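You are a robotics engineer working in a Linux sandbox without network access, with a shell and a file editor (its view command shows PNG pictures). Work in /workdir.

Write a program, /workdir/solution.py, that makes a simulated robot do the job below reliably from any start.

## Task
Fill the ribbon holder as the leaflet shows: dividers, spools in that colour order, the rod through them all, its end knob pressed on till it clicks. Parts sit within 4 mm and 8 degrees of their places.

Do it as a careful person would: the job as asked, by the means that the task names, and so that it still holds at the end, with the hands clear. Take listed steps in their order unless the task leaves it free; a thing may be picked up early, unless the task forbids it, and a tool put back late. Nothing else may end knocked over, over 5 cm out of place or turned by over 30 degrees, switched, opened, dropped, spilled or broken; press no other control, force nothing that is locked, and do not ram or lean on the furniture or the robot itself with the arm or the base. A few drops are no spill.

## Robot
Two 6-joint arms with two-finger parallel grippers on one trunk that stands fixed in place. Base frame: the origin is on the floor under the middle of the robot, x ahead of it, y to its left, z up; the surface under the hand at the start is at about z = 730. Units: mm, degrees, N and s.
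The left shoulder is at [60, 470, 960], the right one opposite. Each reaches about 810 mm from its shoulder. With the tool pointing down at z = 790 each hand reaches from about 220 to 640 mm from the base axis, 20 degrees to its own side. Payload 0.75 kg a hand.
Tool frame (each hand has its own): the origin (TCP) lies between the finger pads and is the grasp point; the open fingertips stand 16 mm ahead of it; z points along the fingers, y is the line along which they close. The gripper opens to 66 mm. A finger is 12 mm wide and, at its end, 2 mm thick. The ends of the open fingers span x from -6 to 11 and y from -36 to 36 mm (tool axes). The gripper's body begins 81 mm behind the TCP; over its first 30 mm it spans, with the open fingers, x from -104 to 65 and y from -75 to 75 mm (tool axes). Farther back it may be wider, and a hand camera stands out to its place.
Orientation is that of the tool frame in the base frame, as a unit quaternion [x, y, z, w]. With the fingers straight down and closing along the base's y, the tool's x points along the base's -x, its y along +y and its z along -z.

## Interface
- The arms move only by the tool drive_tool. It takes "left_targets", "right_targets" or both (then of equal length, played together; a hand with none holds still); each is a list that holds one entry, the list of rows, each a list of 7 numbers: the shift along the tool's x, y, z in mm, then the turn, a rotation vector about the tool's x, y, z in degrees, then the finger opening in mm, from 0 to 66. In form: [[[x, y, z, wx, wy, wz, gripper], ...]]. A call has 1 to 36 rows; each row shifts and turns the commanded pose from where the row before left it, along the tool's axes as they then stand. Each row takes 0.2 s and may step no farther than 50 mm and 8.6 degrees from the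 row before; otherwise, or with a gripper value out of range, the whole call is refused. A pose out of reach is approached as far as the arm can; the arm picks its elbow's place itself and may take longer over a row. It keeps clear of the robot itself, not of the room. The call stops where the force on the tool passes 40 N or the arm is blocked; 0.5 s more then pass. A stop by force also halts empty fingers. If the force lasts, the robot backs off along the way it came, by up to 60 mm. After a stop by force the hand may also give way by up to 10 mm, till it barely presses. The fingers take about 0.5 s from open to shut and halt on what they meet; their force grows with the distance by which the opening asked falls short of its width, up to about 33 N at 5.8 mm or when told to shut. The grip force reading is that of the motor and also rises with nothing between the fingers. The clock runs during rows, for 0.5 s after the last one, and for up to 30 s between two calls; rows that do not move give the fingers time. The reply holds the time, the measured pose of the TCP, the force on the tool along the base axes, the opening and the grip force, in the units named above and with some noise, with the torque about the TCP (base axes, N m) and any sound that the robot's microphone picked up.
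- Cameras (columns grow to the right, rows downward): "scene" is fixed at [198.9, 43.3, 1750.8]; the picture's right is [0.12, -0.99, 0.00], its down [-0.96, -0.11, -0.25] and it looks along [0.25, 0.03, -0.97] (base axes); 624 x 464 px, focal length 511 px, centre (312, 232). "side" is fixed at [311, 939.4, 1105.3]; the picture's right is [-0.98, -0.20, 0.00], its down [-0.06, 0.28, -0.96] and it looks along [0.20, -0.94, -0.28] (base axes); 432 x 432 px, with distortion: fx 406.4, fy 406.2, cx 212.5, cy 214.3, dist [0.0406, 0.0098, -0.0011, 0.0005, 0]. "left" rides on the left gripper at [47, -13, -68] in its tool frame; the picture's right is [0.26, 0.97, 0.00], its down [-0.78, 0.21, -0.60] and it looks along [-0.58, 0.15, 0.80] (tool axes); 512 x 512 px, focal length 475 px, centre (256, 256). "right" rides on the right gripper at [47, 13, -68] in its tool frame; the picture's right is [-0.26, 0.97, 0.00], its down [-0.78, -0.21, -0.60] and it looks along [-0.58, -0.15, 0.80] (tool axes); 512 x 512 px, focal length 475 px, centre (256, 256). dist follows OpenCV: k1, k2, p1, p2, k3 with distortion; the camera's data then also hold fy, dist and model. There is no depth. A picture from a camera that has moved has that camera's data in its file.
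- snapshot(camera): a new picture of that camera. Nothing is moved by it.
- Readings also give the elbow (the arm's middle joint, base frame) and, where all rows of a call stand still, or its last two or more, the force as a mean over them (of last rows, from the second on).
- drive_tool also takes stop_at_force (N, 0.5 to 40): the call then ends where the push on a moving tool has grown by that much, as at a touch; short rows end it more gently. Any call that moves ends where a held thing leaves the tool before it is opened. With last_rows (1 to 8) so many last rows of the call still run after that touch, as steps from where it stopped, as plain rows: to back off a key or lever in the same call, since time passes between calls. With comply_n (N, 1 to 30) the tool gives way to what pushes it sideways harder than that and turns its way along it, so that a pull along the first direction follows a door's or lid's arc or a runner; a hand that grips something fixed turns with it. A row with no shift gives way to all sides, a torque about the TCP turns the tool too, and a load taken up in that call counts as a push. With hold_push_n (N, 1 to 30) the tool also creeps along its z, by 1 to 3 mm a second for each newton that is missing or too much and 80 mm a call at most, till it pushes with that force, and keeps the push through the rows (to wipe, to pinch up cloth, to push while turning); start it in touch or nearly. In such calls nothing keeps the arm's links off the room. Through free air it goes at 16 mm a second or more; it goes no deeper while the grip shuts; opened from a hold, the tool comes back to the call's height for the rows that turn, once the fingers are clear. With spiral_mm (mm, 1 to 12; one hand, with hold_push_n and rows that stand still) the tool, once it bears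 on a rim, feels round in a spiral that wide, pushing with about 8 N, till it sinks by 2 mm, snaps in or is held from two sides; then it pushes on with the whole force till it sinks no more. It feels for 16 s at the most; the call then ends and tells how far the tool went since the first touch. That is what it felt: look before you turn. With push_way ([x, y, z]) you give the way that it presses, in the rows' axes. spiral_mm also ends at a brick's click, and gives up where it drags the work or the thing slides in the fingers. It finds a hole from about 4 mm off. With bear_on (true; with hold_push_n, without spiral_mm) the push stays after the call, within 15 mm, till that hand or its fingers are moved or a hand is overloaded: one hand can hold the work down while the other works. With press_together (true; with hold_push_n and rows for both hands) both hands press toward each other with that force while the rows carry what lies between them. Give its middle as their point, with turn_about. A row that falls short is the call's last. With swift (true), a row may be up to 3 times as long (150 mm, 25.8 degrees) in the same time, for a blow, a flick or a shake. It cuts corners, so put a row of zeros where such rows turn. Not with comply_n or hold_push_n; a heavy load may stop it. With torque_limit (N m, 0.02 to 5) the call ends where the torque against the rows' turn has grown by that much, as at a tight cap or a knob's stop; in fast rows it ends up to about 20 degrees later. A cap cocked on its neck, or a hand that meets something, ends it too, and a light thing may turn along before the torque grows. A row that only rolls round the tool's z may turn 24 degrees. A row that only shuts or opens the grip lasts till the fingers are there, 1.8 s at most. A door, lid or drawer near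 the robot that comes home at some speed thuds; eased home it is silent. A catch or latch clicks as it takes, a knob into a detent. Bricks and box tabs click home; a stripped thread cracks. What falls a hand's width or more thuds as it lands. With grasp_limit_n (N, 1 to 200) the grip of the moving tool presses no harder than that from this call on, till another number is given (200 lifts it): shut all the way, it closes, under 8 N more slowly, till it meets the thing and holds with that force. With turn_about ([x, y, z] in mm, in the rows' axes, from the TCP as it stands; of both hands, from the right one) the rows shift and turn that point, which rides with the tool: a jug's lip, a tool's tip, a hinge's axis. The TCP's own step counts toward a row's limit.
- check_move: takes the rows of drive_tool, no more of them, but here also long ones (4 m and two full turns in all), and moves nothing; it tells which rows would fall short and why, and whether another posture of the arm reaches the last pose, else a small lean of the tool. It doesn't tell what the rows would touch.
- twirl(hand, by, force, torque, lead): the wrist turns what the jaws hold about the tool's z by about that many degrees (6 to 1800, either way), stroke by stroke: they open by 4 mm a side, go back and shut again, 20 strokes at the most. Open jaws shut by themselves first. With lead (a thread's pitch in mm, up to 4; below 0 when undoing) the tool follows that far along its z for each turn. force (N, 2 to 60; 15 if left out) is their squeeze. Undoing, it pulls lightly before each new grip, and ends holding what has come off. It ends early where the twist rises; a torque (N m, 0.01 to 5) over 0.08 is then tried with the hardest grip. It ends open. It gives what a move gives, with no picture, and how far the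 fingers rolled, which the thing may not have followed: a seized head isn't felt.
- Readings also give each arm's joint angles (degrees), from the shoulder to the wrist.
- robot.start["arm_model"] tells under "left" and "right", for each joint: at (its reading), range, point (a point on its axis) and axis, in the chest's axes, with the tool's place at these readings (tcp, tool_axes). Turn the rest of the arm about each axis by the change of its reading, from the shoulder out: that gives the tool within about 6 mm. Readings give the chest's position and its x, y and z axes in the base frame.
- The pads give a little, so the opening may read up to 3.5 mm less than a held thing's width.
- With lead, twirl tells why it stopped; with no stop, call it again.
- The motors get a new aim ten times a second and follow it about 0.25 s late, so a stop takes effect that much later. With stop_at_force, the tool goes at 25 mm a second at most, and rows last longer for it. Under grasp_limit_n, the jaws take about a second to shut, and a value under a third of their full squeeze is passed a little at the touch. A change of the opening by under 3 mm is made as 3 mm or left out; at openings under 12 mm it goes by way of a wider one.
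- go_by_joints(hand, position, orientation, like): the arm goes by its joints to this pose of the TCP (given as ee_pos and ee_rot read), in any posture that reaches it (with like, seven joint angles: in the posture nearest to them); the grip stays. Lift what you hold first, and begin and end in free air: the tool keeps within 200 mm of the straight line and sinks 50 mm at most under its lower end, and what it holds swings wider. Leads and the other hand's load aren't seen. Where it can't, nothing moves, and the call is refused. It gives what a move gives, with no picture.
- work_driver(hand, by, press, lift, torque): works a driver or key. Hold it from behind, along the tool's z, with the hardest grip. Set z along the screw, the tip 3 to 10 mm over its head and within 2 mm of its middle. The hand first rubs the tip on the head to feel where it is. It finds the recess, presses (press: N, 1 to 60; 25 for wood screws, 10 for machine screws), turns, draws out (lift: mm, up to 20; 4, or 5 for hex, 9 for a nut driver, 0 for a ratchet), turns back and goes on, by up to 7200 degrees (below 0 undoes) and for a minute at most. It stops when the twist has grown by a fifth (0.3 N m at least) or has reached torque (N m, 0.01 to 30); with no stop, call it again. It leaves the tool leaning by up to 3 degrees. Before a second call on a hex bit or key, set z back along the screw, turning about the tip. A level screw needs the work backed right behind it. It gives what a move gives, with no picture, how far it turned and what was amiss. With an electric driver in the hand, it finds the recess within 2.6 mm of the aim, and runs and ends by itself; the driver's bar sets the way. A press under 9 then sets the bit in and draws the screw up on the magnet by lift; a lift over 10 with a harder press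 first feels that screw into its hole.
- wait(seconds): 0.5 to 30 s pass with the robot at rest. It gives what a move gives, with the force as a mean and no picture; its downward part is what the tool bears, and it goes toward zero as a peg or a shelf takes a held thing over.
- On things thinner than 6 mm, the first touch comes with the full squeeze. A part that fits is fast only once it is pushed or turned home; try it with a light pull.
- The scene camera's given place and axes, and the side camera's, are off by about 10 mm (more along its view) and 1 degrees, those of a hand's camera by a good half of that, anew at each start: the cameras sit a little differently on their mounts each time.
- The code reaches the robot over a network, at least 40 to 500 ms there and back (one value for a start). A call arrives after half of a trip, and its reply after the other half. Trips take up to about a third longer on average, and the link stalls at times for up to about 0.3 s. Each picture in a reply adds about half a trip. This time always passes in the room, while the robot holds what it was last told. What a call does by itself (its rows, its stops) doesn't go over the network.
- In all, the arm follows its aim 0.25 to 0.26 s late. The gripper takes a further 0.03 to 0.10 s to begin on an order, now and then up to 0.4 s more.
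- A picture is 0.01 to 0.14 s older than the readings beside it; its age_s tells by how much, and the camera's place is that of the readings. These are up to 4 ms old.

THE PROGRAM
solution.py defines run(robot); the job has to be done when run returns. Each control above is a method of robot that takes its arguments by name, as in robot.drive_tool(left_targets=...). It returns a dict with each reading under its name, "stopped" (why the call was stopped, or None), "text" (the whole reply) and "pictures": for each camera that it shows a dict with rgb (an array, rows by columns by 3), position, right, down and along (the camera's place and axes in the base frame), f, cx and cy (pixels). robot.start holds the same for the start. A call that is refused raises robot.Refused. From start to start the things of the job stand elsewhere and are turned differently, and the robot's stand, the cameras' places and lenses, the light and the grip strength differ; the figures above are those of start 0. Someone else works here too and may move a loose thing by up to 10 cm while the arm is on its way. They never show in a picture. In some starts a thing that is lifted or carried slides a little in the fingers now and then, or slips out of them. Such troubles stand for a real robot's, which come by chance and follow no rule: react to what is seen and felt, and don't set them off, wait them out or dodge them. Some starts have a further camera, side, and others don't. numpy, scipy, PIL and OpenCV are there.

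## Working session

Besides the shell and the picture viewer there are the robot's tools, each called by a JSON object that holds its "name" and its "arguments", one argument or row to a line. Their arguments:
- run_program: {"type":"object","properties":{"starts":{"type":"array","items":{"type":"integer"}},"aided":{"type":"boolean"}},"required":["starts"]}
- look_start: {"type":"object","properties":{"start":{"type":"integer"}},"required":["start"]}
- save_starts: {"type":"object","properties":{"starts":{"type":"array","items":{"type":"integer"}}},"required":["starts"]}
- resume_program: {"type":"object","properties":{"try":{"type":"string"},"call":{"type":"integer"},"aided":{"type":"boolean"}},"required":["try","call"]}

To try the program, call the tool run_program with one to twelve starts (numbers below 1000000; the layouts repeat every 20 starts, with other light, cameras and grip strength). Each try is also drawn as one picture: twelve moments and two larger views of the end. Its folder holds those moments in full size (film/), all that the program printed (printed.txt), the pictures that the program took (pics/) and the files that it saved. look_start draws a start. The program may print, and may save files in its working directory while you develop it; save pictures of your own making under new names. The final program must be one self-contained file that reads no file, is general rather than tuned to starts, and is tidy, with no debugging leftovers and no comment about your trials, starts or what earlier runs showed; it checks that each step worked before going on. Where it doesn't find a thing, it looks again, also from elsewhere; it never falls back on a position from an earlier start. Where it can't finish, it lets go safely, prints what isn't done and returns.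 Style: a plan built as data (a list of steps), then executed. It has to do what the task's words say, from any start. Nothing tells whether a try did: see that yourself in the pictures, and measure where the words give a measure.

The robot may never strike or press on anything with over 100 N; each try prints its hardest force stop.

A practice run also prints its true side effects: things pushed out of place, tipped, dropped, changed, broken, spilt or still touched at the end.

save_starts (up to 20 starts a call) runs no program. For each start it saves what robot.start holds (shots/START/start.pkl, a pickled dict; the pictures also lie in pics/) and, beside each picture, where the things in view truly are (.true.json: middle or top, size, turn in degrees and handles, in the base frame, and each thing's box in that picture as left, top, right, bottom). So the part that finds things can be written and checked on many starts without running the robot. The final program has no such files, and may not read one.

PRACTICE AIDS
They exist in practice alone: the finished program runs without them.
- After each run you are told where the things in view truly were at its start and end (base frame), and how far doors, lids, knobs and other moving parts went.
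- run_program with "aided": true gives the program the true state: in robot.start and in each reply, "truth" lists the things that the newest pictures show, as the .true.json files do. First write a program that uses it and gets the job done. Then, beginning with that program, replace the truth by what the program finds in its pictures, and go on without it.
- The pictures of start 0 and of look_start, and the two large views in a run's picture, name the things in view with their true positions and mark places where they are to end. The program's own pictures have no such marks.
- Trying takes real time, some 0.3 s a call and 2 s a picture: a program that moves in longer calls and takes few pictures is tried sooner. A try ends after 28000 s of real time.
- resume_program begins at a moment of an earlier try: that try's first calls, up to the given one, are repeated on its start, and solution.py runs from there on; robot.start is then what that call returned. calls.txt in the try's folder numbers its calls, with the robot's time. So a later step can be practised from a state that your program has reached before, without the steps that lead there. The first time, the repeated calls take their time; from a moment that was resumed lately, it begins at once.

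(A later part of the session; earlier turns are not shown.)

```bash
cd /workdir; cat src/3_arm.py src/4_bench.py | head -c 29500
```

```text
# ------------------------------------------------------------------ arms

DOWN = turn(y=180)
TRAVEL_HEIGHT = 140
FAST = 36  # mm a row
EASY_ELBOW, USABLE_ELBOW = 50, 37
TRUNK_FRONT, TRUNK_TOP = 180, 945  # the robot's body with its margin, in the base frame


def solve(forward, pose, joints):
    """Joint angles near the given ones at which forward() gives the pose, and the miss that is left."""
    for _ in range(40):
        reached, slopes = forward(joints)[:2]
        miss = twist(pose, reached)
        if abs(miss).max() < 0.002:
            break
        step = np.linalg.solve(slopes.T @ slopes + 1e-4 * np.eye(6), slopes.T @ miss)
        joints = joints + step * min(1, 20 / abs(step).max())
    return joints, abs(miss).max()


def lever(offset):
    """Takes a twist about a point to the same twist about a point at this offset from it."""
    matrix = np.eye(6)
    matrix[:3, 3:] = np.radians(np.cross(np.eye(3), offset)).T
    return matrix


class Chain:
    """An arm's kinematics as the robot reads them, in the base frame."""

    REAL = [0, 1, 3, 4, 5, 6]

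    def __init__(self, start, side):
        model = start["arm_model"][side]
        chest = frame(np.array(start["chest axes"]).T, start["chest position"])
        self.home, self.limits, points, axes = (np.array(model[key])[self.REAL]
                                                for key in ("at", "range", "point", "axis"))
        self.points, self.axes = carry(chest, points), unit(axes @ chest[:3, :3].T)
        self.tool = chest @ frame(np.array(model["tool_axes"]).T, model["tcp"])

    def forward(self, joints):
        """The tool's pose, and its twist for a degree of each joint."""
        pose, axes, points = np.eye(4), [], []
        for axis, point, angle in zip(self.axes, self.points, joints - self.home):
            axes.append(pose[:3, :3] @ axis)
            points.append(carry(pose, point))
            pose = pose @ shift(*point) @ turn(*axis * angle) @ shift(*-point)
        pose = pose @ self.tool
        return pose, np.c_[np.radians(np.cross(axes, pose[:3, 3] - points)), axes].T


class Arm:
    """Moves one hand in the bench frame.

    How far the tool truly lies from its readings is learnt on the way, by a Kalman filter
    that the hand camera feeds.
    """

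    # Errors of the readings: joint zeros, joint sag, the bench's place, and a rest that is local.
    DOUBT = np.r_[0.6, 0.6, 0.8, 2.2, 2.2, 3.2, 0.01, 0.06, 0.1, 0.3, 0.4, 0.01,
                  18, 18, 5, 0.3, 0.3, 1.1, 1.2, 1.2, 1.2, 0.4, 0.4, 0.4]
    LOCAL = slice(18, 24)
    JITTER = np.r_[0.3, 0.3, 0.3, 0.15, 0.15, 0.15]
    STRAIGHT_ELBOW = 22
    STIFFNESS = np.r_[1.2, 3.0, 4.4, 1.3, 1.6, 1.4]  # N m a degree

    def __init__(self, robot, side):
        self.robot, self.side = robot, side
        self.chain = Chain(robot.start, side)
        self.joints = self.chain.home
        self.aim = self.take(robot.start)
        self.opening = 66.0
        self.command = self.joints
        self.read_mount = self.mount = inv(self.aim) @ Picture(robot.start["pictures"][side]).given
        self.base = np.eye(4)
        self.errors, self.covariance = np.zeros(len(self.DOUBT)), np.diag(self.DOUBT ** 2)
        self.looked_from = self.aim
        self.held, self.width, self.hold, self.grasped = None, 0, np.eye(4), np.eye(4)

    # What the arm knows about itself.

    def take(self, reply):
        """Take in a reply's readings."""
        self.reply = reply
        self.gap = reply[self.side + "_opening"]
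        self.force = np.array(reply[self.side + "_ft_force"])
        pose = frame(Rotation.from_quat(reply[self.side + "_ee_rot"]).as_matrix(), reply[self.side + "_ee_pos"])
        self.joints = solve(self.chain.forward, pose, np.array(reply[self.side + "_joint angles"])[Chain.REAL])[0]
        return pose

    def forward(self, joints):
        """The tool's true pose at these readings, and its twists for the joints and for the errors."""
        load = self.chain.forward(joints)[1][2]
        pose, slopes = self.chain.forward(joints + self.errors[:6] + self.errors[6:12] * load)
        base = nudge(self.base, self.errors[12:18], np.zeros(3))
        pose, slopes = base @ pose, np.kron(np.eye(2), base[:3, :3]) @ slopes
        return (nudge(pose, self.errors[self.LOCAL]), slopes,
                np.c_[slopes, slopes * load, lever(pose[:3, 3]), np.eye(6)])

    @property
    def tool(self):
        return self.forward(self.joints)[0]

    @property
    def shoulder(self):
        return carry(self.base, self.chain.points[1])

    def pinches(self, width):
        return width - min(4, width * 0.6) < self.gap < width + 2

    def joints_for(self, pose, seed=None):
        """Joint angles that reach a pose, or None."""
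        joints, miss = solve(self.forward, pose, self.chain.home if seed is None else seed)
        if seed is None:
            joints = (joints + 180) % 360 - 180
        within = (joints > self.chain.limits[:, 0] + 3).all() and (joints < self.chain.limits[:, 1] - 3).all()
        return joints if miss < 0.01 and within and joints[2] > self.STRAIGHT_ELBOW else None

    def comfort(self, pose):
        """How far elbow and wrist are from straight, at a pose and on the way down to it; 0 if it can't be had."""
        low = self.joints_for(pose)
        high = None if low is None else self.joints_for(shift(z=max(TRAVEL_HEIGHT - pose[2, 3], 0)) @ pose, low)
        if high is None or abs(low[5]) > 160:
            return 0
        x, _, z = carry(self.chain.forward(low)[0], hand_points(66)).T
        return 0 if ((x < TRUNK_FRONT) & (z < TRUNK_TOP)).any() else min(low[2], high[2], 2.5 * low[4], 2.5 * high[4])

    def picture(self):
        """A new picture from the hand camera; the doubt about the tool grows with the way since the last."""
        picture = Picture(self.robot.snapshot(camera=self.side)["pictures"][self.side])
        read = picture.given @ inv(self.read_mount)
        self.joints = solve(self.chain.forward, read, self.joints)[0]
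        keep = np.ones(len(self.errors))
        keep[self.LOCAL] = np.exp(-norm(twist(read, self.looked_from) * [1, 1, 1, 4, 4, 4]) / 200)
        self.errors = self.errors * keep
        self.covariance = self.covariance * np.outer(keep, keep) + np.diag((1 - keep ** 2) * self.DOUBT ** 2)
        self.covariance[self.LOCAL, self.LOCAL] += np.diag(self.JITTER ** 2)
        self.looked_from = read
        return picture

    def calibrate(self):
        """Find how the camera sits on the hand, from the fingers in its picture."""
        spread = np.kron(np.eye(2), self.read_mount[:3, :3]) * [4, 4, 8, 0.55, 0.55, 0.55]
        for opening in (66, 50, 35):
            self.grip(opening)
            picture = self.picture()
            fingers = Thing("fingers", fingers_shape(self.gap), np.eye(4), (0, 0.1, 0, 0, 0, 0))
            fit = max((Fit(picture, self.read_mount, [fingers], spread) for _ in range(6)), key=lambda fit: fit.support)
            say('calibrate', self.side, opening, len(fit.points), '%.2f' % fit.support, fit.errors)  #dev
            if fit.support > 0.85:
                self.mount, self.opening = fit.camera, 66
                return
        raise Trouble(f"the {self.side} camera does not make out its fingers")

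    def fit(self, picture, things, widen=1.0):
        pose, _, slopes = self.forward(self.joints)
        spread = widen * np.linalg.cholesky(slopes @ self.covariance @ slopes.T)
        return Fit(picture, pose @ self.mount, things, spread, pose[:3, 3])

    def learn(self, fit):
        """Correct the model of the readings by a fit of the hand camera's picture."""
        slopes = self.forward(self.joints)[2]
        before = slopes @ self.covariance @ slopes.T
        gain = self.covariance @ slopes.T @ inv(before)
        left = fit.spreads[0] @ fit.camera_error()[1]
        self.covariance = self.covariance - gain @ (before - left @ left.T) @ gain.T
        for _ in range(3):
            self.errors = self.errors + gain @ twist(fit.camera @ inv(self.mount), self.tool)

    # Moves.

    def rows(self, commands):
        """The rows that take the robot's aim through these joint commands."""
        rows = []
        for joints in commands:
            start, way = self.aim, twist(self.chain.forward(joints)[0], self.aim)
            count = int(max(norm(way[:3]) / 49, norm(way[3:]) / 8.4)) + 1
            for k in range(1, count + 1):
                row = twist(inv(self.aim) @ nudge(start, way * k / count), np.eye(4)).round(2)
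                rows.append([*row.tolist(), float(self.opening)])
                self.aim = self.aim @ nudge(np.eye(4), row)
        self.command = commands[-1]
        return rows

    def drive(self, commands):
        """Send joint commands; returns why the robot stopped, if it did."""
        rows = self.rows(commands)
        for first in range(0, len(rows), 36):
            reply = self.robot.drive_tool(**{self.side + "_targets": [rows[first:first + 36]]})
            self.take(reply)
            if reply["stopped"]:
                self.settle()
                break
        if self.held and not self.pinches(self.width):
            lost, self.held = self.held, None
            lost.pose = self.tool @ self.hold
            lost.lose()
            raise Trouble(f"the {lost.name} slipped out of the fingers")
        return reply["stopped"]

    def settle(self):
        """Command the arm to stay where it is. Rows are relative, so this also fixes where they start from."""
        self.command = self.joints + self.lead(self.joints, 0)
        self.aim = self.chain.forward(self.command)[0]
        try:
            self.take(self.robot.go_by_joints(
                hand=self.side, position=self.aim[:3, 3].tolist(), like=np.insert(self.command, 2, 0).tolist(),
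                orientation=Rotation.from_matrix(self.aim[:3, :3]).as_quat().tolist()))
        except self.robot.Refused:
            pass

    def lead(self, joints, ways):
        """How far the command must lie beyond joints that sag and that slide these ways against friction."""
        load = -self.chain.forward(joints)[1][2]
        sag = np.r_[0, 0.194 * load[1] - 0.11 * load[2], 0.09 * load[2], 0.12 * load[3], 0, 0]
        return ways * np.r_[0.15, 0.07 + 0.085 * load[1], 0.34, 0.09, 0.12, 0.08] - sag

    def pressing(self, pose, force):
        """The joint command with which the tool, held at a pose, presses with this force."""
        joints = solve(self.forward, pose, self.joints)[0]
        torques = np.degrees(force @ self.forward(joints)[1][:3]) / 1000
        return joints + self.lead(joints, 0) + torques / self.STIFFNESS

    def path(self, legs, ease=True):
        """Joint angles, row by row, along straight legs given as (pose, mm a row); None if out of reach."""
        poses = [self.tool] + [pose for pose, _ in legs]
        ways = [twist(end, start) for start, end in zip(poses, poses[1:])]
        lengths = [max(norm(way[:3]), 5 * norm(way[3:]), 0.01) for way in ways]
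        path, done = [self.joints], 0
        for start, way, length, (_, pace) in zip(poses, ways, lengths, legs):
            share = 0
            while share < 1:
                step = min(pace, 3 + 1.5 * done, 0.5 + 0.45 * (sum(lengths) - done) if ease else pace)
                step = min(step, (1 - share) * length + 1e-6)
                share, done = share + step / length, done + step
                path.append(self.joints_for(nudge(start, way * share), path[-1]))
                if path[-1] is None:
                    return None

    def follow(self, path, free=True):
        """Drive along a joint path, leading each joint by as much as it will trail."""
        if path is None:
            raise Trouble(f"the {self.side} hand does not reach that far")
        ways, commands = np.zeros(6), []
        for before, joints in zip(path, path[1:]):
            ways = np.clip(ways + (joints - before) / 0.08, -1, 1)
            commands.append(joints + self.lead(joints, ways))
        stopped = self.drive(commands)
        if free and stopped:
            raise Trouble(f"the {self.side} arm was stopped: {stopped}")

    def move(self, *legs, ease=True, free=True):
        self.follow(self.path(legs, ease), free)

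    def travel(self, pose, ease=True):
        """Go to a pose over the top of everything on the bench: straight if that can be, else by the joints."""
        here = self.tool
        height = max(TRAVEL_HEIGHT, min(here[2, 3], pose[2, 3]))
        stations = [shift(z=height - end[2, 3]) @ end for end in (here, pose) if end[2, 3] < height - 12]
        path = self.path([(station, FAST) for station in (*stations, pose)], ease)
        if path is None or norm(twist(pose, here)[3:]) > 50:
            self.follow(self.swing(pose))
            path = self.path([(pose, FAST)], ease)
        self.follow(path)

    def swing(self, pose):
        """A joint path that rises and then swings to high above a pose, or None."""
        for height in range(TRAVEL_HEIGHT + 30, TRAVEL_HEIGHT - 21, -10):
            start, end = (shift(z=max(height - end[2, 3], 0)) @ end for end in (self.tool, pose))
            rise, joints = self.path([(start, FAST)], False), self.joints_for(end)
            if rise is not None and joints is not None:
                angles = np.linspace(0, np.pi, int(abs(joints - rise[-1]).max() / 4) + 3)[1:, None]
                return np.vstack([rise, rise[-1] + (1 - np.cos(angles)) / 2 * (joints - rise[-1])])
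        return None

    def grip(self, *openings):
        """Stop pressing on anything, then move the fingers through these openings."""
        self.drive([self.joints + self.lead(self.joints, 0)])
        for opening in openings:
            self.opening = min(opening, 66)
            self.drive([self.command])


# ------------------------------------------------------------------ the bench

BOARD_HEIGHT, BOARD_THICKNESS = 739, 9
COLOUR_ORDER = ("red", "orange", "yellow", "green", "purple")  # from left to right, as on the leaflet
WOOD = np.array([210, 175, 125.0])
# Hue, its leeway, and the ranges of saturation and brightness, once the board is balanced to WOOD.
COLOURS = {
    "red": (355, 11, 0.45, 1, 0.25, 1), "orange": (19, 6, 0.6, 1, 0.52, 1), "yellow": (46, 6, 0.58, 1, 0.45, 1),
    "green": (92, 20, 0.3, 1, 0.2, 1), "purple": (272, 25, 0.22, 1, 0.18, 1), "teal": (187, 18, 0.22, 1, 0.2, 1),
    "brown": (20, 10, 0.2, 0.75, 0.1, 0.58), "black": (0, 180, 0, 0.25, 0, 0.33),
}
# The poses in which each kind of part can rest on the board's origin, the usual one first.
RESTS = {
    DIVIDER: [np.eye(4), shift(0, 20, 2) @ turn(x=90)],
    SPOOL: [shift(z=SPOOL_RADIUS), shift(z=SPOOL_HALF) @ turn(x=90)],
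    ROD: [shift(0, 73, 11) @ turn(x=2.8)],
    KNOB: [np.eye(4), shift(-9, 0, KNOB_RADIUS) @ turn(y=90), shift(z=KNOB_HEIGHT) @ turn(y=180)],
}
LEVEL_DOUBT, LEANING_DOUBT = np.r_[1.5, 1.5, 0, 0, 0, 2], np.r_[1.5, 1.5, 1.5, 2, 2, 2]


class Part(Thing):
    """A loose thing. Its pose is None while its place is not known."""

    def __init__(self, name, shape, colour, doubt=LEVEL_DOUBT):
        super().__init__(name, shape, None, doubt)
        self.colour, self.last_pose = colour, None
        self.mark = np.array([0, 9.0, 0]) if shape is ROD else shape.middle  # the middle of what is coloured

    def lose(self):
        self.pose, self.last_pose, self.rides_on = None, self.pose, None


def find_mat(picture):
    """The pose, in the base frame, of the dark mat that frames the holder."""
    step, margin = 4, 35
    spots = np.stack(np.meshgrid(np.arange(0, 900, step), np.arange(-700, 700, step), BOARD_HEIGHT,
                                 indexing="ij"), -1)[:, :, 0]
    top = cv2.remap(cv2.GaussianBlur(np.log(picture.light[..., 0] + 400), (0, 0), 1),
                    np.float32(picture.project(spots)), None, cv2.INTER_LINEAR, borderMode=cv2.BORDER_REPLICATE)
    patch = spots[:2 * margin + 1, :2 * margin + 1] - spots[margin, margin]
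    found = []
    for angle in range(-90, 90, 4):
        x, y, _ = np.moveaxis(abs(carry(turn(z=-angle), patch)), -1, 0)
        dark = (x < MAT_X) & (y < MAT_Y) & ((x > 40) | (y > HOLDER_END + 4))
        likeness = cv2.matchTemplate(top, np.float32(~dark), cv2.TM_CCOEFF_NORMED)
        row, column = np.unravel_index(likeness.argmax(), likeness.shape)
        found.append((likeness[row, column], shift(*spots[row + margin, column + margin]) @ turn(z=angle)))
    return max(found, key=lambda entry: entry[0])[1]


def off_board(points):
    """How far points lie outside the board's outline."""
    return np.maximum(abs(points[..., 0] - np.mean(BOARD_X)) - np.ptp(BOARD_X) / 2, abs(points[..., 1]) - BOARD_Y[1])


def blobs(picture, colour, height, beyond=0):
    """Patches of a colour on the board or so far beyond it, the largest first, each as points at this height."""
    pixels = np.stack(np.meshgrid(*map(np.arange, picture.size)), -1)
    spots = picture.on_level(pixels, height)
    outside, clear = off_board(spots), picture.covered == 0
    board = picture.rgb[(outside < 0) & clear]
    if len(board) < 2000:
        return []
    wood = np.median(board[board[:, 0] >= np.percentile(board[:, 0], 30)], axis=0)
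    hue, saturation, value = cv2.split(cv2.cvtColor(np.float32(picture.rgb * WOOD / wood / 255), cv2.COLOR_RGB2HSV))
    centre, leeway, pale, rich, dark, bright = COLOURS[colour]
    mask = (abs((hue - centre + 180) % 360 - 180) <= leeway) & (saturation >= pale) & (saturation <= rich)
    mask &= (value >= dark) & (np.minimum(value, 1) <= bright) & clear & (outside < beyond)
    count, labels = cv2.connectedComponents(cv2.dilate(np.uint8(mask), np.ones((3, 3), np.uint8)))
    area = (norm(spots - picture.camera[:3, 3], axis=-1) / picture.focal[0]) ** 2 * mask
    sizes = np.bincount(labels.ravel(), area.ravel(), count)
    return [spots[(labels == k) & mask] for k in np.argsort(-sizes) if sizes[k] > 40]


def identify(part, picture, point, screens):
    """How a part lies near a point: the best of fits that start from its rests and from tilted poses."""
    patches = [patch.mean(0) for patch in blobs(picture, part.colour, point[2], 150)]
    pixel = picture.project(next((patch for patch in patches if norm(patch - point) < 40), point))
    floor = -BOARD_THICKNESS * (off_board(point) > 0)
    step = 15 if part.shape is ROD else 30
    rests = RESTS[part.shape]
    tilts = {ROD: (0,), KNOB: (), SPOOL: (35, 65), DIVIDER: (30, 60)}[part.shape]
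    level = [(rest, floor, (4, 4, 0, 0, 0, step / 2)) for rest in rests]
    raised = [(turn(x=tilt) @ rest, 10, (5, 5, 7, 12, 12, step / 2))
              for tilt, rest in [*((0, rest) for rest in rests), *((tilt, rests[0]) for tilt in tilts)]]
    guesses = [Thing(part.name, part.shape, part.last_pose, 3 * LEANING_DOUBT)] if part.last_pose is not None else []
    for (rest, height, doubt), angle in itertools.product(level + raised, range(0, 360, step)):
        pose = turn(z=angle) @ rest
        mark = carry(pose, part.mark)
        place = picture.on_level(pixel, mark[2] + height)
        guesses.append(Thing(part.name, part.shape, shift(*place - mark) @ pose, doubt, shift(*place)))
    camera = picture.camera

    def refit(guess):
        return Fit(picture, camera, [guess], np.r_[1.5 * camera[:3, 2], 0, 0, 0][:, None], screens=screens).things[0]

    def merit(thing):
        points = carry(thing.pose, thing.shape.points[::4])
        sunk = sum(screen.shape.depths(carry(inv(screen.pose), points)) > 1.5 for screen in screens) + (points[:, 2] < floor - 4)
        thing.support *= np.mean(sunk > 0) < 0.08
        return thing.seen * (thing.support - 0.5) * (0.8 if thing.doubt[2] else 1)

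    best = sorted(map(refit, guesses), key=merit)[-8:]
    return max((refit(thing.copy(doubt=LEANING_DOUBT if thing.doubt[2] else LEVEL_DOUBT)) for thing in best), key=merit)


class Bench:
    """Both arms, and what is known about the things on the board."""

    def __init__(self, robot):
        self.robot = robot
        self.left, self.right = self.arms = Arm(robot, "left"), Arm(robot, "right")
        self.board = Thing("board", BOARD, np.eye(4))
        self.holder = Thing("holder", HOLDER, shift(z=MAT_TOP), (1, 1, 0, 0, 0, 0.7))
        self.dividers = [Part(f"divider {k + 1}", DIVIDER, "brown", (1, 0.7, 0, 0, 0, 1)) for k in range(4)]
        self.spools = {colour: Part(f"{colour} spool", SPOOL, colour) for colour in COLOUR_ORDER}
        self.rod = Part("rod", ROD, "black", (0.7, 2, 0.3, 0.2, 0, 0.5))
        self.knob = Part("knob", KNOB, "teal")
        self.parts = [*self.dividers, *self.spools.values(), self.rod, self.knob]
        self.overhead = None
        self.slants = itertools.cycle((0, 50, -50))

    def loose(self):
        """The parts that are neither in the holder nor in a hand."""
        return [part for part in self.parts if not part.rides_on and all(arm.held is not part for arm in self.arms)]

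    def lying(self):
        """The things whose place is known and that no hand holds."""
        held = [arm.held for arm in self.arms]
        return [self.board, self.holder] + [part for part in self.parts if part.pose is not None and part not in held]

    def park(self, arm):
        """Take a hand to its own side, out of the other's way and out of the scene camera's view."""
        rest = arm.base @ shift(270, 500 if arm is self.left else -500, BOARD_HEIGHT + 240) @ DOWN
        if norm(rest[:3, 3] - arm.tool[:3, 3]) > 50:
            arm.travel(rest, ease=False)
            arm.settle()
        if not arm.held:
            arm.opening = 66

    def make_way(self, arm):
        self.park(self.right if arm is self.left else self.left)

    # With the scene camera.

    def scene_picture(self):
        for arm in self.arms:
            self.park(arm)
        picture = Picture(self.robot.snapshot(camera="scene")["pictures"]["scene"])
        if self.overhead is not None:
            picture.camera = self.overhead
        return picture

    def find_board(self):
        picture = self.scene_picture()
        mat = find_mat(picture)
        things = [self.board, self.holder.copy(doubt=(4, 4, 0, 0, 0, 4))]
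        fit = max((Fit(picture, inv(mat @ turn(z=angle)) @ picture.given, things,
                       np.diag([5, 5, 15, 1, 1, 2.5]), np.zeros(3)) for angle in (0, 180)), key=lambda f: f.matches)
        if fit.support < 0.6:
            raise Trouble("the work board was not found")
        picture.camera = self.overhead = fit.camera
        self.holder.pose = fit.things[1].pose
        pixels = picture.project([(0, 0, 0), (0, 300, 0), (0, -300, 0)])
        picture.camera = picture.given
        middle, left, right = picture.on_level(pixels, BOARD_HEIGHT)
        for arm in self.arms:
            arm.base = inv(shift(*middle) @ turn(z=np.degrees(np.arctan2(*(left - right)[:2] * [-1, 1]))))
        picture.camera = self.overhead
        for divider, y in zip(self.dividers, RACK_SLOTS):
            divider.pose = shift(RACK_X, y)
        self.rod.pose = shift(STAND_X, STAND_Y + 75, STAND_HEIGHT)
        for part, height in [*((spool, 40) for spool in self.spools.values()), (self.knob, 14)]:
            for patch in blobs(picture, part.colour, height)[:1]:
                part.pose = shift(*patch.mean(0)[:2]) @ RESTS[part.shape][0]
        fit = Fit(picture, self.overhead, [thing.copy(doubt=thing.doubt * [3, 3, 0, 0, 0, 1]) for thing in self.lying()])
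        for thing, fitted in zip(self.lying(), fit.things):
            thing.pose = fitted.pose

    def find_holder(self, picture):
        """Follow the holder, and what is in it, if it has been moved."""
        things = [self.holder] + [part for part in self.lying() if part.rides_on]
        screens = [thing for thing in self.lying() if thing not in things]

        def fit_from(x, y, doubt):
            guesses = [thing.copy(shift(x, y) @ thing.pose, doubt if thing is self.holder else np.zeros(6))
                       for thing in things]
            return Fit(picture, self.overhead, guesses, screens=screens)

        fit = fit_from(0, 0, (3, 3, 0, 0, 0, 2))
        if fit.things[0].support < 0.75:
            fit = max([fit] + [fit_from(x, y, (18, 18, 0, 0, 0, 12)) for x, y in
                               itertools.product(range(-90, 91, 45), repeat=2)], key=lambda f: f.things[0].support)
        say('find_holder', P(fit.things[0].pose), fit.things[0].support)  #dev
        if fit.things[0].support < 0.55:
            raise Trouble("the holder was not found")
        if norm(twist(fit.things[0].pose, self.holder.pose)) > 3:
            for thing, fitted in zip(things, fit.things):
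                thing.pose = fitted.pose

    def survey(self):
        """Look from above whether the holder and the loose parts are where they were, and search for the rest."""
        picture = self.scene_picture()
        self.find_holder(picture)
        for part in self.loose():
            if part.pose is not None:
                mark = carry(part.pose, part.mark)
                if not any(norm(patch - mark, axis=1).min() < 20 for patch in blobs(picture, part.colour, mark[2], 150)):
                    part.lose()
        for part in self.loose():
            if part.pose is None:
                self.locate(part, picture)

    def cover_parts(self, picture):
        for part in self.lying()[2:]:
            picture.cover(carry(part.pose, part.shape.corners))

    def sightings(self, part, scene):
        """Where a part may be: at patches of its colour, where it was last, or at patches that the hands then see."""
        def patches(picture):
            self.cover_parts(picture)
            return [patch.mean(0) for patch in blobs(picture, part.colour, 15)[:2] + blobs(picture, part.colour, 15, 150)[:3]]

        yield from patches(scene)
        if part.last_pose is not None:
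            yield np.r_[carry(part.last_pose, part.mark)[:2], 15]
        for y, x in itertools.product((-260, -90, 90, 260), (-140, 40)):
            point = np.array([x, y, 0.0])
            picture = self.view(self.nearest(point), point, 280)
            yield from patches(picture)[:2] if picture else ()

    def locate(self, part, scene):
        """Look with a hand camera at each place where a part may be, till it is made out."""
        tried = []
        for point in self.sightings(part, scene):
            if any(norm(point - earlier) < 25 for earlier in tried):
                continue
            tried.append(point)
            for _ in range(2):
                picture = self.view(self.nearest(point), point, 230 if part.shape is ROD else 160, next(self.slants))
                if picture is None:
                    continue
                self.cover_parts(picture)
                found = identify(part, picture, point, self.lying())
                say('LOCATE', part.name, point, P(found.pose), found.seen, '%.2f' % found.support, found.doubt[2])  #dev
                if found.seen > 25 and found.support > 0.7:
                    part.pose, part.doubt = found.pose, found.doubt
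                    return

    # With the hand cameras.

    def vantage(self, arm, point, distance, slant=0):
        """A pose within reach from which the hand camera looks at a point, or None."""
        bearing = np.degrees(np.arctan2(*(point - arm.shoulder)[1::-1]))
        for extra, lean in itertools.product((0, 40, 80, 130), (0, 10, 20, -20)):
            pose = turn(z=bearing * 0.6 + slant) @ turn(y=-lean) @ DOWN
            camera = pose @ arm.mount
            pose = shift(*(point - camera[:3, 3] - (distance + extra) * camera[:3, 2])) @ pose
            if pose[2, 3] > HOLDER_TOP + 25 and arm.comfort(pose) > USABLE_ELBOW:
                return pose
        return None

    def nearest(self, point):
        """The hand that is best placed to look at a point."""
        return min(self.arms, key=lambda arm: norm(point - arm.shoulder) + 300 * bool(arm.held))

    def view(self, arm, point, distance, slant=0):
        """Go and look at a point; returns the picture, or None if the hand cannot get there."""
        pose = self.vantage(arm, point, distance, slant)
        if pose is None:
            return None
        self.make_way(arm)
        arm.travel(pose)
        return self.look(arm)

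    def look(self, arm, focus=(), doubt=None):
        """Take a picture with a hand camera and bring the arm and the things in view up to date."""
        picture = arm.picture()
        picture.cover_fingers(arm.mount, arm.gap)
        if arm.held:
            self.look_at_held(arm, picture)
            picture.cover(carry(arm.hold, arm.held.shape.corners))
        things = self.lying()
        guesses = [thing.copy(doubt=doubt if thing in focus else None) for thing in things]
        fit = arm.fit(picture, guesses)
        holder = fit.things[1]
        if fit.support < 0.6 or holder.seen > 30 and holder.support < 0.7:
            guesses[1].doubt = 4 * guesses[1].doubt
            wider = arm.fit(picture, guesses, 2.5 if fit.support < 0.6 else 1)
            fit = wider if wider.support > fit.support + 0.03 else fit
        trusted = fit.support > 0.55 and fit.matches > 25
        if trusted:
            arm.learn(fit)
        self.adopt(things, fit, trusted, focus)
        picture.camera = arm.tool @ arm.mount
        return picture

    def adopt(self, things, fit, trusted, focus):
        """Take over the poses of what was seen well. Parts in the holder only follow it, un
```

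```bash
cd /workdir; cat src/3_arm.py src/4_bench.py | tail -c +29501; cat src/5_handling.py
```

```text
less they are in focus."""
        riders = {part: inv(self.holder.pose) @ part.pose for part in self.parts if part.rides_on}
        for thing, fitted in zip(things, fit.things):
            thing.seen, thing.support = fitted.seen, fitted.support * trusted
            if thing.seen > 15 and thing.support > 0.5 and (thing in focus or thing not in riders):
                thing.pose = fitted.pose
                riders.pop(thing, None)
        for part, place in riders.items():
            part.pose = self.holder.pose @ place

    def look_at_held(self, arm, picture):
        """Find the held part between the fingertips, where it can rock and slide a little or, in a slip, a lot."""
        part, back = arm.held, inv(arm.tool)
        screens = [thing.copy(back @ thing.pose) for thing in self.lying()]
        steady, slipped = (
            Fit(picture, arm.mount, [Thing(part.name, part.shape, arm.grasped, play, shift(z=13))], screens=screens).things[0]
            for play in ((0.6, 0.3, 0.6, 2, 1.5, 0.7), (4, 0.4, 4, 3, 8, 1.5)))
        if slipped.support > max(steady.support + 0.12, 0.6) and slipped.seen > 0.6 * steady.seen:
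            steady, arm.grasped = slipped, slipped.pose
        part.seen, part.support = steady.seen, steady.support
        if steady.support > 0.6:
            arm.hold = steady.pose

    def confirm(self, arm, thing, doubt=None):
        """Look, and make sure that this thing is where it is thought to be."""
        self.look(arm, [thing], doubt)
        if thing.seen < 15 or thing.support < 0.5:
            if thing is not self.holder:
                thing.lose()
            raise Trouble(f"the {thing.name} is not where it was expected")

# ------------------------------------------------------------------ handling

class Grip:
    """A pose of the tool in a part's frame, and the part's width between the fingers."""

    def __init__(self, tool, width):
        self.tool, self.width = tool, width


def pinch(point, width, lean, beyond):
    """The grip that closes along a pose's y axis, leans from its z axis and ends so far beyond its origin."""
    return Grip(point @ turn(y=-lean) @ DOWN @ shift(z=beyond - FINGER_END), width)


def skim(lean):
    """How far beyond a flat divider's middle the fingers may end, at this lean from the vertical."""
    return (1.7 - 5.05 * np.sin(np.radians(abs(lean)))) / np.cos(np.radians(lean))


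LEANS = (10, 15, 20, 25, 30, 35)
TIPPING = (50, -45, 45, 55, -40, -50, 60, 70, -70, 80, -80, 90)
# The grips with which parts are fitted, then those that serve only to move them or stand them up; the best first.
FITTING = {
    DIVIDER: [pinch(shift(-13, 0, 21), 4, lean, 0) for lean in LEANS],
    SPOOL: [pinch(shift(z=SPOOL_RADIUS - 9), 18, lean, 0) for lean in LEANS],
    ROD: [pinch(shift(y=11) @ turn(z=-90), 22, lean, 8) for lean in (25, 30, 35)],
    KNOB: [pinch(shift(z=10.5), 22, -35, 6.5)],
}
MOVING = {
    DIVIDER: [*FITTING[DIVIDER], *(pinch(shift(z=26), 4, lean, 0) for lean in (0, -15, -30, 45)),
              *(pinch(shift(z=20.4) @ turn(x=90), 41, lean, skim(lean)) for lean in (0, 15, -15, 30, -30)),
              *(pinch(shift(z=17) @ turn(z=90), 62, lean, skim(90 - abs(lean))) for lean in (*TIPPING, 110, -110, 130, -130))],
    SPOOL: [*FITTING[SPOOL], *(pinch(turn(z=90), 53, lean, 5) for lean in (*TIPPING, 20, 0))],
    ROD: [*FITTING[ROD], *(pinch(shift(y=y) @ turn(z=spin), 9, 0, 5) for y in (-50, -90, -15) for spin in (90, -90))],
    KNOB: [pinch(shift(z=9.5), 22, lean, 5.5) for lean in (*LEANS, 0, *range(-10, -181, -10), *range(40, 180, 10))],
}
# The turns that leave a part looking the same.
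LIKENESSES = {
    DIVIDER: [turn(z=flip) for flip in (0, 180)],
    SPOOL: [turn(y=spin) @ turn(z=flip) for spin in range(0, 360, 15) for flip in (0, 180)],
    ROD: [turn(y=spin) for spin in range(0, 360, 20)],
    KNOB: [turn(z=spin) for spin in range(0, 360, 20)],
}

Hold = namedtuple("Hold", "arm grip pose opening ease merit")
NO_HOLD = Hold(None, None, None, 0, 0, -np.inf)


def retreat(tool):
    """The steepest way up that stays between the fingers."""
    return unit((0, 0, 1) - tool[2, 1] * tool[:3, 1])


def leg(one, other, arms, grips, elbow):
    """The best pair of holds, with one hand and grip, at two places; None if there is none."""
    for grip in grips:
        pairs = [(one(arm, grip), other(arm, grip)) for arm in arms
                 if one(arm, grip).ease > elbow and other(arm, grip).ease > elbow]
        if pairs:
            return max(pairs, key=lambda pair: pair[0].merit + pair[1].merit)
    return None


class Handler(Bench):
    """Takes parts from where they lie to where they are needed."""

    def __init__(self, robot):
        super().__init__(robot)
        self.misses = deque(maxlen=3)  # tool poses at which a grasp has just failed

    def free(self, points, margins, but):
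        """Whether these points keep clear of what stands on the board."""
        return not any(thing.shape.meets(carry(inv(thing.pose), points), margins)
                       for thing in self.lying() if thing is not but)

    def room(self, part, tool, width):
        """The opening with which the hand fits round a part, at this pose and on its way there; 0 if none."""
        if tool[2, 2] > -0.45 or abs(tool[2, 1]) > 0.8 or any(abs(twist(tool, miss)).max() < 4 for miss in self.misses):
            return 0
        for play, margin in ((28, 2), (12, 1.5), (6, 0.5)):
            opening = min(width + play, 66)
            hand = hand_points(opening)
            points, margins = carry(tool, hand), 0.07 * (FINGER_END - hand[:, 2])
            above = points[:, 2] + BOARD_THICKNESS * (off_board(points) > margins) > margins - 0.5
            if above.all() and all(self.free(points + back * retreat(tool), margin + margins, part) for back in (0, 20)):
                return opening
        return 0

    def place(self, part, pose):
        """A function that gives the best hold, for a hand and a grip, on a part that lies at this pose."""
        @functools.cache
        def best_hold(arm, grip):
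            holds = [NO_HOLD]
            for likeness in LIKENESSES[part.shape]:
                tool = pose @ likeness @ grip.tool
                opening = self.room(part, tool, grip.width)
                ease = min(arm.comfort(tool), 70 if opening >= grip.width + 12 else EASY_ELBOW) if opening else 0
                if ease > USABLE_ELBOW:
                    merit = ease + opening - 0.2 * norm(twist(tool, DOWN)[3:]) + 40 * -tool[2, 2] - 40 * abs(tool[2, 1])
                    holds.append(Hold(arm, grip, pose @ likeness, opening, ease, merit))
            return max(holds, key=lambda hold: hold.merit)
        return best_hold

    def spots(self, part):
        """Free places on the board where a part can rest, those that lie best for both hands first."""
        middle = carry(self.left.base, (300, 0, 0))[1]
        corners = part.shape.corners
        bulk = np.array(list(itertools.product(*(np.linspace(low, high, int((high - low) / 12) + 2)
                                                 for low, high in zip(corners.min(0), corners.max(0))))))
        choices = itertools.product((-178, -110, -40, 95), range(-300, 301, 25), range(-180, 180, 30),
                                    range(len(RESTS[part.shape])))
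        for x, y, angle, rest in sorted(choices, key=lambda c: c[0] + abs(c[1] - middle) + 1.5 * abs(c[2]) + 150 * c[3]):
            pose = shift(x, y) @ turn(z=angle) @ RESTS[part.shape][rest]
            points = carry(pose, bulk)
            beside_mat = (abs(points[:, :2]) > (MAT_X + 3, MAT_Y + 3)).any(1)
            if beside_mat.all() and off_board(points).max() < -5 and self.free(points, np.full(len(bulk), 12), part):
                yield self.place(part, pose)

    def route(self, part, goal, arms):
        """The first leg of a part's way to its goal: the hold to take, if any, and that at a spot on the way."""
        @functools.cache
        def end(arm, grip):
            ease = min(arm.comfort(goal @ grip.tool), 70)
            return Hold(arm, grip, goal, 0, ease, ease)

        def last_leg(place, elbow):
            return leg(end, place, arms, FITTING[part.shape], elbow)

        def relay(one, other, elbow=USABLE_ELBOW):
            return leg(one, other, self.arms, MOVING[part.shape], elbow)

        start = self.place(part, part.pose)
        direct = last_leg(start, EASY_ELBOW) or last_leg(start, USABLE_ELBOW)
        if direct:
            return direct[1], None
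        spots = list(itertools.islice(self.spots(part), 200))
        for first, last, count in ((EASY_ELBOW, EASY_ELBOW, 20), (EASY_ELBOW, USABLE_ELBOW, 20),
                                   (USABLE_ELBOW, USABLE_ELBOW, len(spots))):
            for spot in spots[:count]:
                if relay(start, spot, first) and last_leg(spot, last):
                    return relay(start, spot, first)
        lasts = list(itertools.islice((spot for spot in spots if last_leg(spot, USABLE_ELBOW)), 12))
        for elbow, spot in itertools.product((EASY_ELBOW, USABLE_ELBOW), spots):
            if relay(start, spot, elbow) and any(relay(spot, last, elbow) for last in lasts):
                return relay(start, spot, elbow)
        return None, None

    def drag(self, part):
        """With the shut fingertips on its top, draw a part to a place nearby where a hand can take it."""
        column = carry(part.pose, part.shape.middle) + np.outer(np.arange(60), (0, 0, 1))
        top = shift(*column[part.shape.depths(carry(inv(part.pose), column)) > -0.5].max(0))
        tools = [pinch(top @ turn(z=spin), 0, lean, -np.radians(5 * lean)).tool
                 for lean in (0, 20, 40) for spin in range(0, 360, 45)]
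        points = carry(part.pose, part.shape.points[::4]) + (0, 0, 2)
        for length, angle in itertools.product((30, 55, 80), np.radians(range(0, 360, 30))):
            step = length * np.array([np.cos(angle), np.sin(angle), 0])
            if (points + step)[:, 0].min() < BOARD_X[0] - 10 or off_board(top[:3, 3] + step) > -15 or not all(
                    self.free(points + share * step, np.full(len(points), margin), part) for share, margin in ((0.4, 0), (1, 8))):
                continue
            place = self.place(part, shift(*step) @ part.pose)
            if all(place(arm, grip).ease < EASY_ELBOW for arm in self.arms for grip in MOVING[part.shape]):
                continue
            for tool, arm in itertools.product(tools, self.arms):
                if all(self.room(part, end, 0) and arm.comfort(end) > USABLE_ELBOW for end in (tool, shift(*step) @ tool)):
                    say('DRAG', part.name, arm.side, step, twist(tool, DOWN))  #dev
                    self.make_way(arm)
                    arm.opening = 66
                    arm.travel(shift(z=25) @ tool)
                    self.look(arm)
                    arm.grip(0)
                    arm.move((shift(z=-5) @ tool, 5), (shift(*step - (0, 0, 5)) @ tool, 8), free=False)
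                    say('  dragged', twist(arm.tool, shift(*step) @ tool), arm.force)  #dev
                    arm.move((shift(z=30) @ arm.tool, 7))
                    part.pose = shift(*step) @ part.pose
                    part.lose()
                    return self.survey()
        raise Trouble(f"the {part.name} lies so that no hand can take it")

    def fetch(self, part, goal, arms):
        """Get a part into one of these hands, ready to be fitted, handing it over by way of the board if need be."""
        for _ in range(6):
            if part.pose is None:
                raise Trouble(f"the {part.name} was not found")
            hold, spot = self.route(part, goal, arms)
            if hold is None:
                self.misses.clear()
                self.drag(part)
                continue
            say('route', part.name, hold.arm.side, 'width', hold.grip.width, 'open', hold.opening, 'ease %.0f' % hold.ease, 'tool', twist(hold.pose @ hold.grip.tool, DOWN), 'grip', twist(hold.grip.tool, DOWN), 'spot', None if spot is None else (P(spot.pose), round(spot.ease)))  #dev
            self.pick(part, hold)
            if spot is None:
                return hold.arm
            self.set_down(spot)
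        raise Trouble(f"the {part.name} did not get within reach")

    def pick(self, part, hold):
        arm = hold.arm
        self.make_way(arm)
        self.grasp(part, hold, 40 * retreat(hold.pose @ hold.grip.tool))
        part.rides_on = None
        arm.move((shift(*20 * retreat(arm.tool)) @ arm.tool, 7), (shift(*60 * retreat(arm.tool)) @ arm.tool, FAST), ease=False)

    def grasp(self, part, hold, approach):
        """Close a hand on a part, coming from this offset and looking on the way."""
        arm, grip, part.pose = hold.arm, hold.grip, hold.pose
        arm.opening = hold.opening
        arm.settle()
        arm.travel(shift(*approach) @ part.pose @ grip.tool)
        self.confirm(arm, part, 2 * part.doubt)
        for share in (0.3, 0) if hold.opening < grip.width + 20 else (0,):
            for _ in range(4):
                target = shift(*share * approach) @ part.pose @ grip.tool
                arm.move((target, 12 if hold.opening >= grip.width + 20 else 4), free=False)
                self.confirm(arm, part)
                miss = twist(inv(shift(*share * approach) @ part.pose @ grip.tool) @ arm.tool, np.eye(4))
                say('  miss', miss)  #dev
                if (abs(miss[:3]) < (2, 1.2, 2)).all():
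                    break
        tool = arm.tool  #dev
        if norm(miss[:3]) < 5:
            arm.grip(0)
        say('  gap', arm.gap, arm.reply[arm.side + '_grip_force'], twist(inv(tool) @ arm.tool, np.eye(4)))  #dev
        if not arm.pinches(grip.width):
            self.misses.append(part.pose @ grip.tool)
            part.lose()
            arm.grip(hold.opening)
            raise Trouble(f"the {part.name} was not gripped")
        slide = twist(inv(arm.tool) @ part.pose @ grip.tool, np.eye(4)) * [1, 0, 1, 0, 1, 0]
        arm.held, arm.width = part, grip.width
        arm.hold = arm.grasped = nudge(np.eye(4), slide) @ inv(grip.tool)

    def lower(self, arm, pose, depth):
        """Let the held part down to so far below a pose, in steps that cannot press hard; returns the height left."""
        height = (arm.tool @ arm.hold - pose)[2, 3]
        while height > -depth + 1:
            target = max(height - 4.5, -depth) if height < 8 else 2
            arm.move((shift(z=target) @ pose @ inv(arm.hold), 4), free=False)
            before, height = height, (arm.tool @ arm.hold - pose)[2, 3]
            say('  lower %.1f' % target, twist(arm.tool @ arm.hold, pose), arm.force)  #dev
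            if before - height < 0.5 * (before - target):
                break
        return height

    def release(self, arm, opening):
        """Ease the grip and let the part come to rest between the pads, then open and draw the hand back."""
        part, arm.held = arm.held, None
        part.pose = arm.tool @ arm.hold
        arm.grip(arm.width - 0.6, *[arm.width + 2.8] * (opening > arm.width + 6), opening)
        away = unit(retreat(arm.tool) - arm.tool[:3, 2])
        arm.move((shift(*22 * away) @ arm.tool, 7), (shift(*40 * away) @ arm.tool, FAST), ease=False)

    def set_down(self, spot):
        arm, part = spot.arm, spot.arm.held
        arm.travel(shift(z=10) @ spot.pose @ inv(arm.hold))
        self.look(arm)
        self.lower(arm, spot.pose, 6)
        self.release(arm, spot.opening)
        part.pose, part.doubt = nudge(spot.pose, twist(part.pose, spot.pose) * [1, 1, 0, 0, 0, 1]), LEVEL_DOUBT
        before = part.pose  #dev
        self.confirm(arm, part, 2 * part.doubt)
        say('  stands', twist(part.pose, before))  #dev

    def empty_hands(self):
        """Set down what the hands hold, on any spots that they reach."""
        for arm in (arm for arm in self.arms if arm.held):
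            grip = Grip(inv(arm.hold), arm.width)
            spot = next((spot(arm, grip) for spot in self.spots(arm.held) if spot(arm, grip).ease), None)
            if spot is None:
                raise Trouble(f"there is no room to put the {arm.held.name} down")
            self.make_way(arm)
            self.set_down(spot)
```

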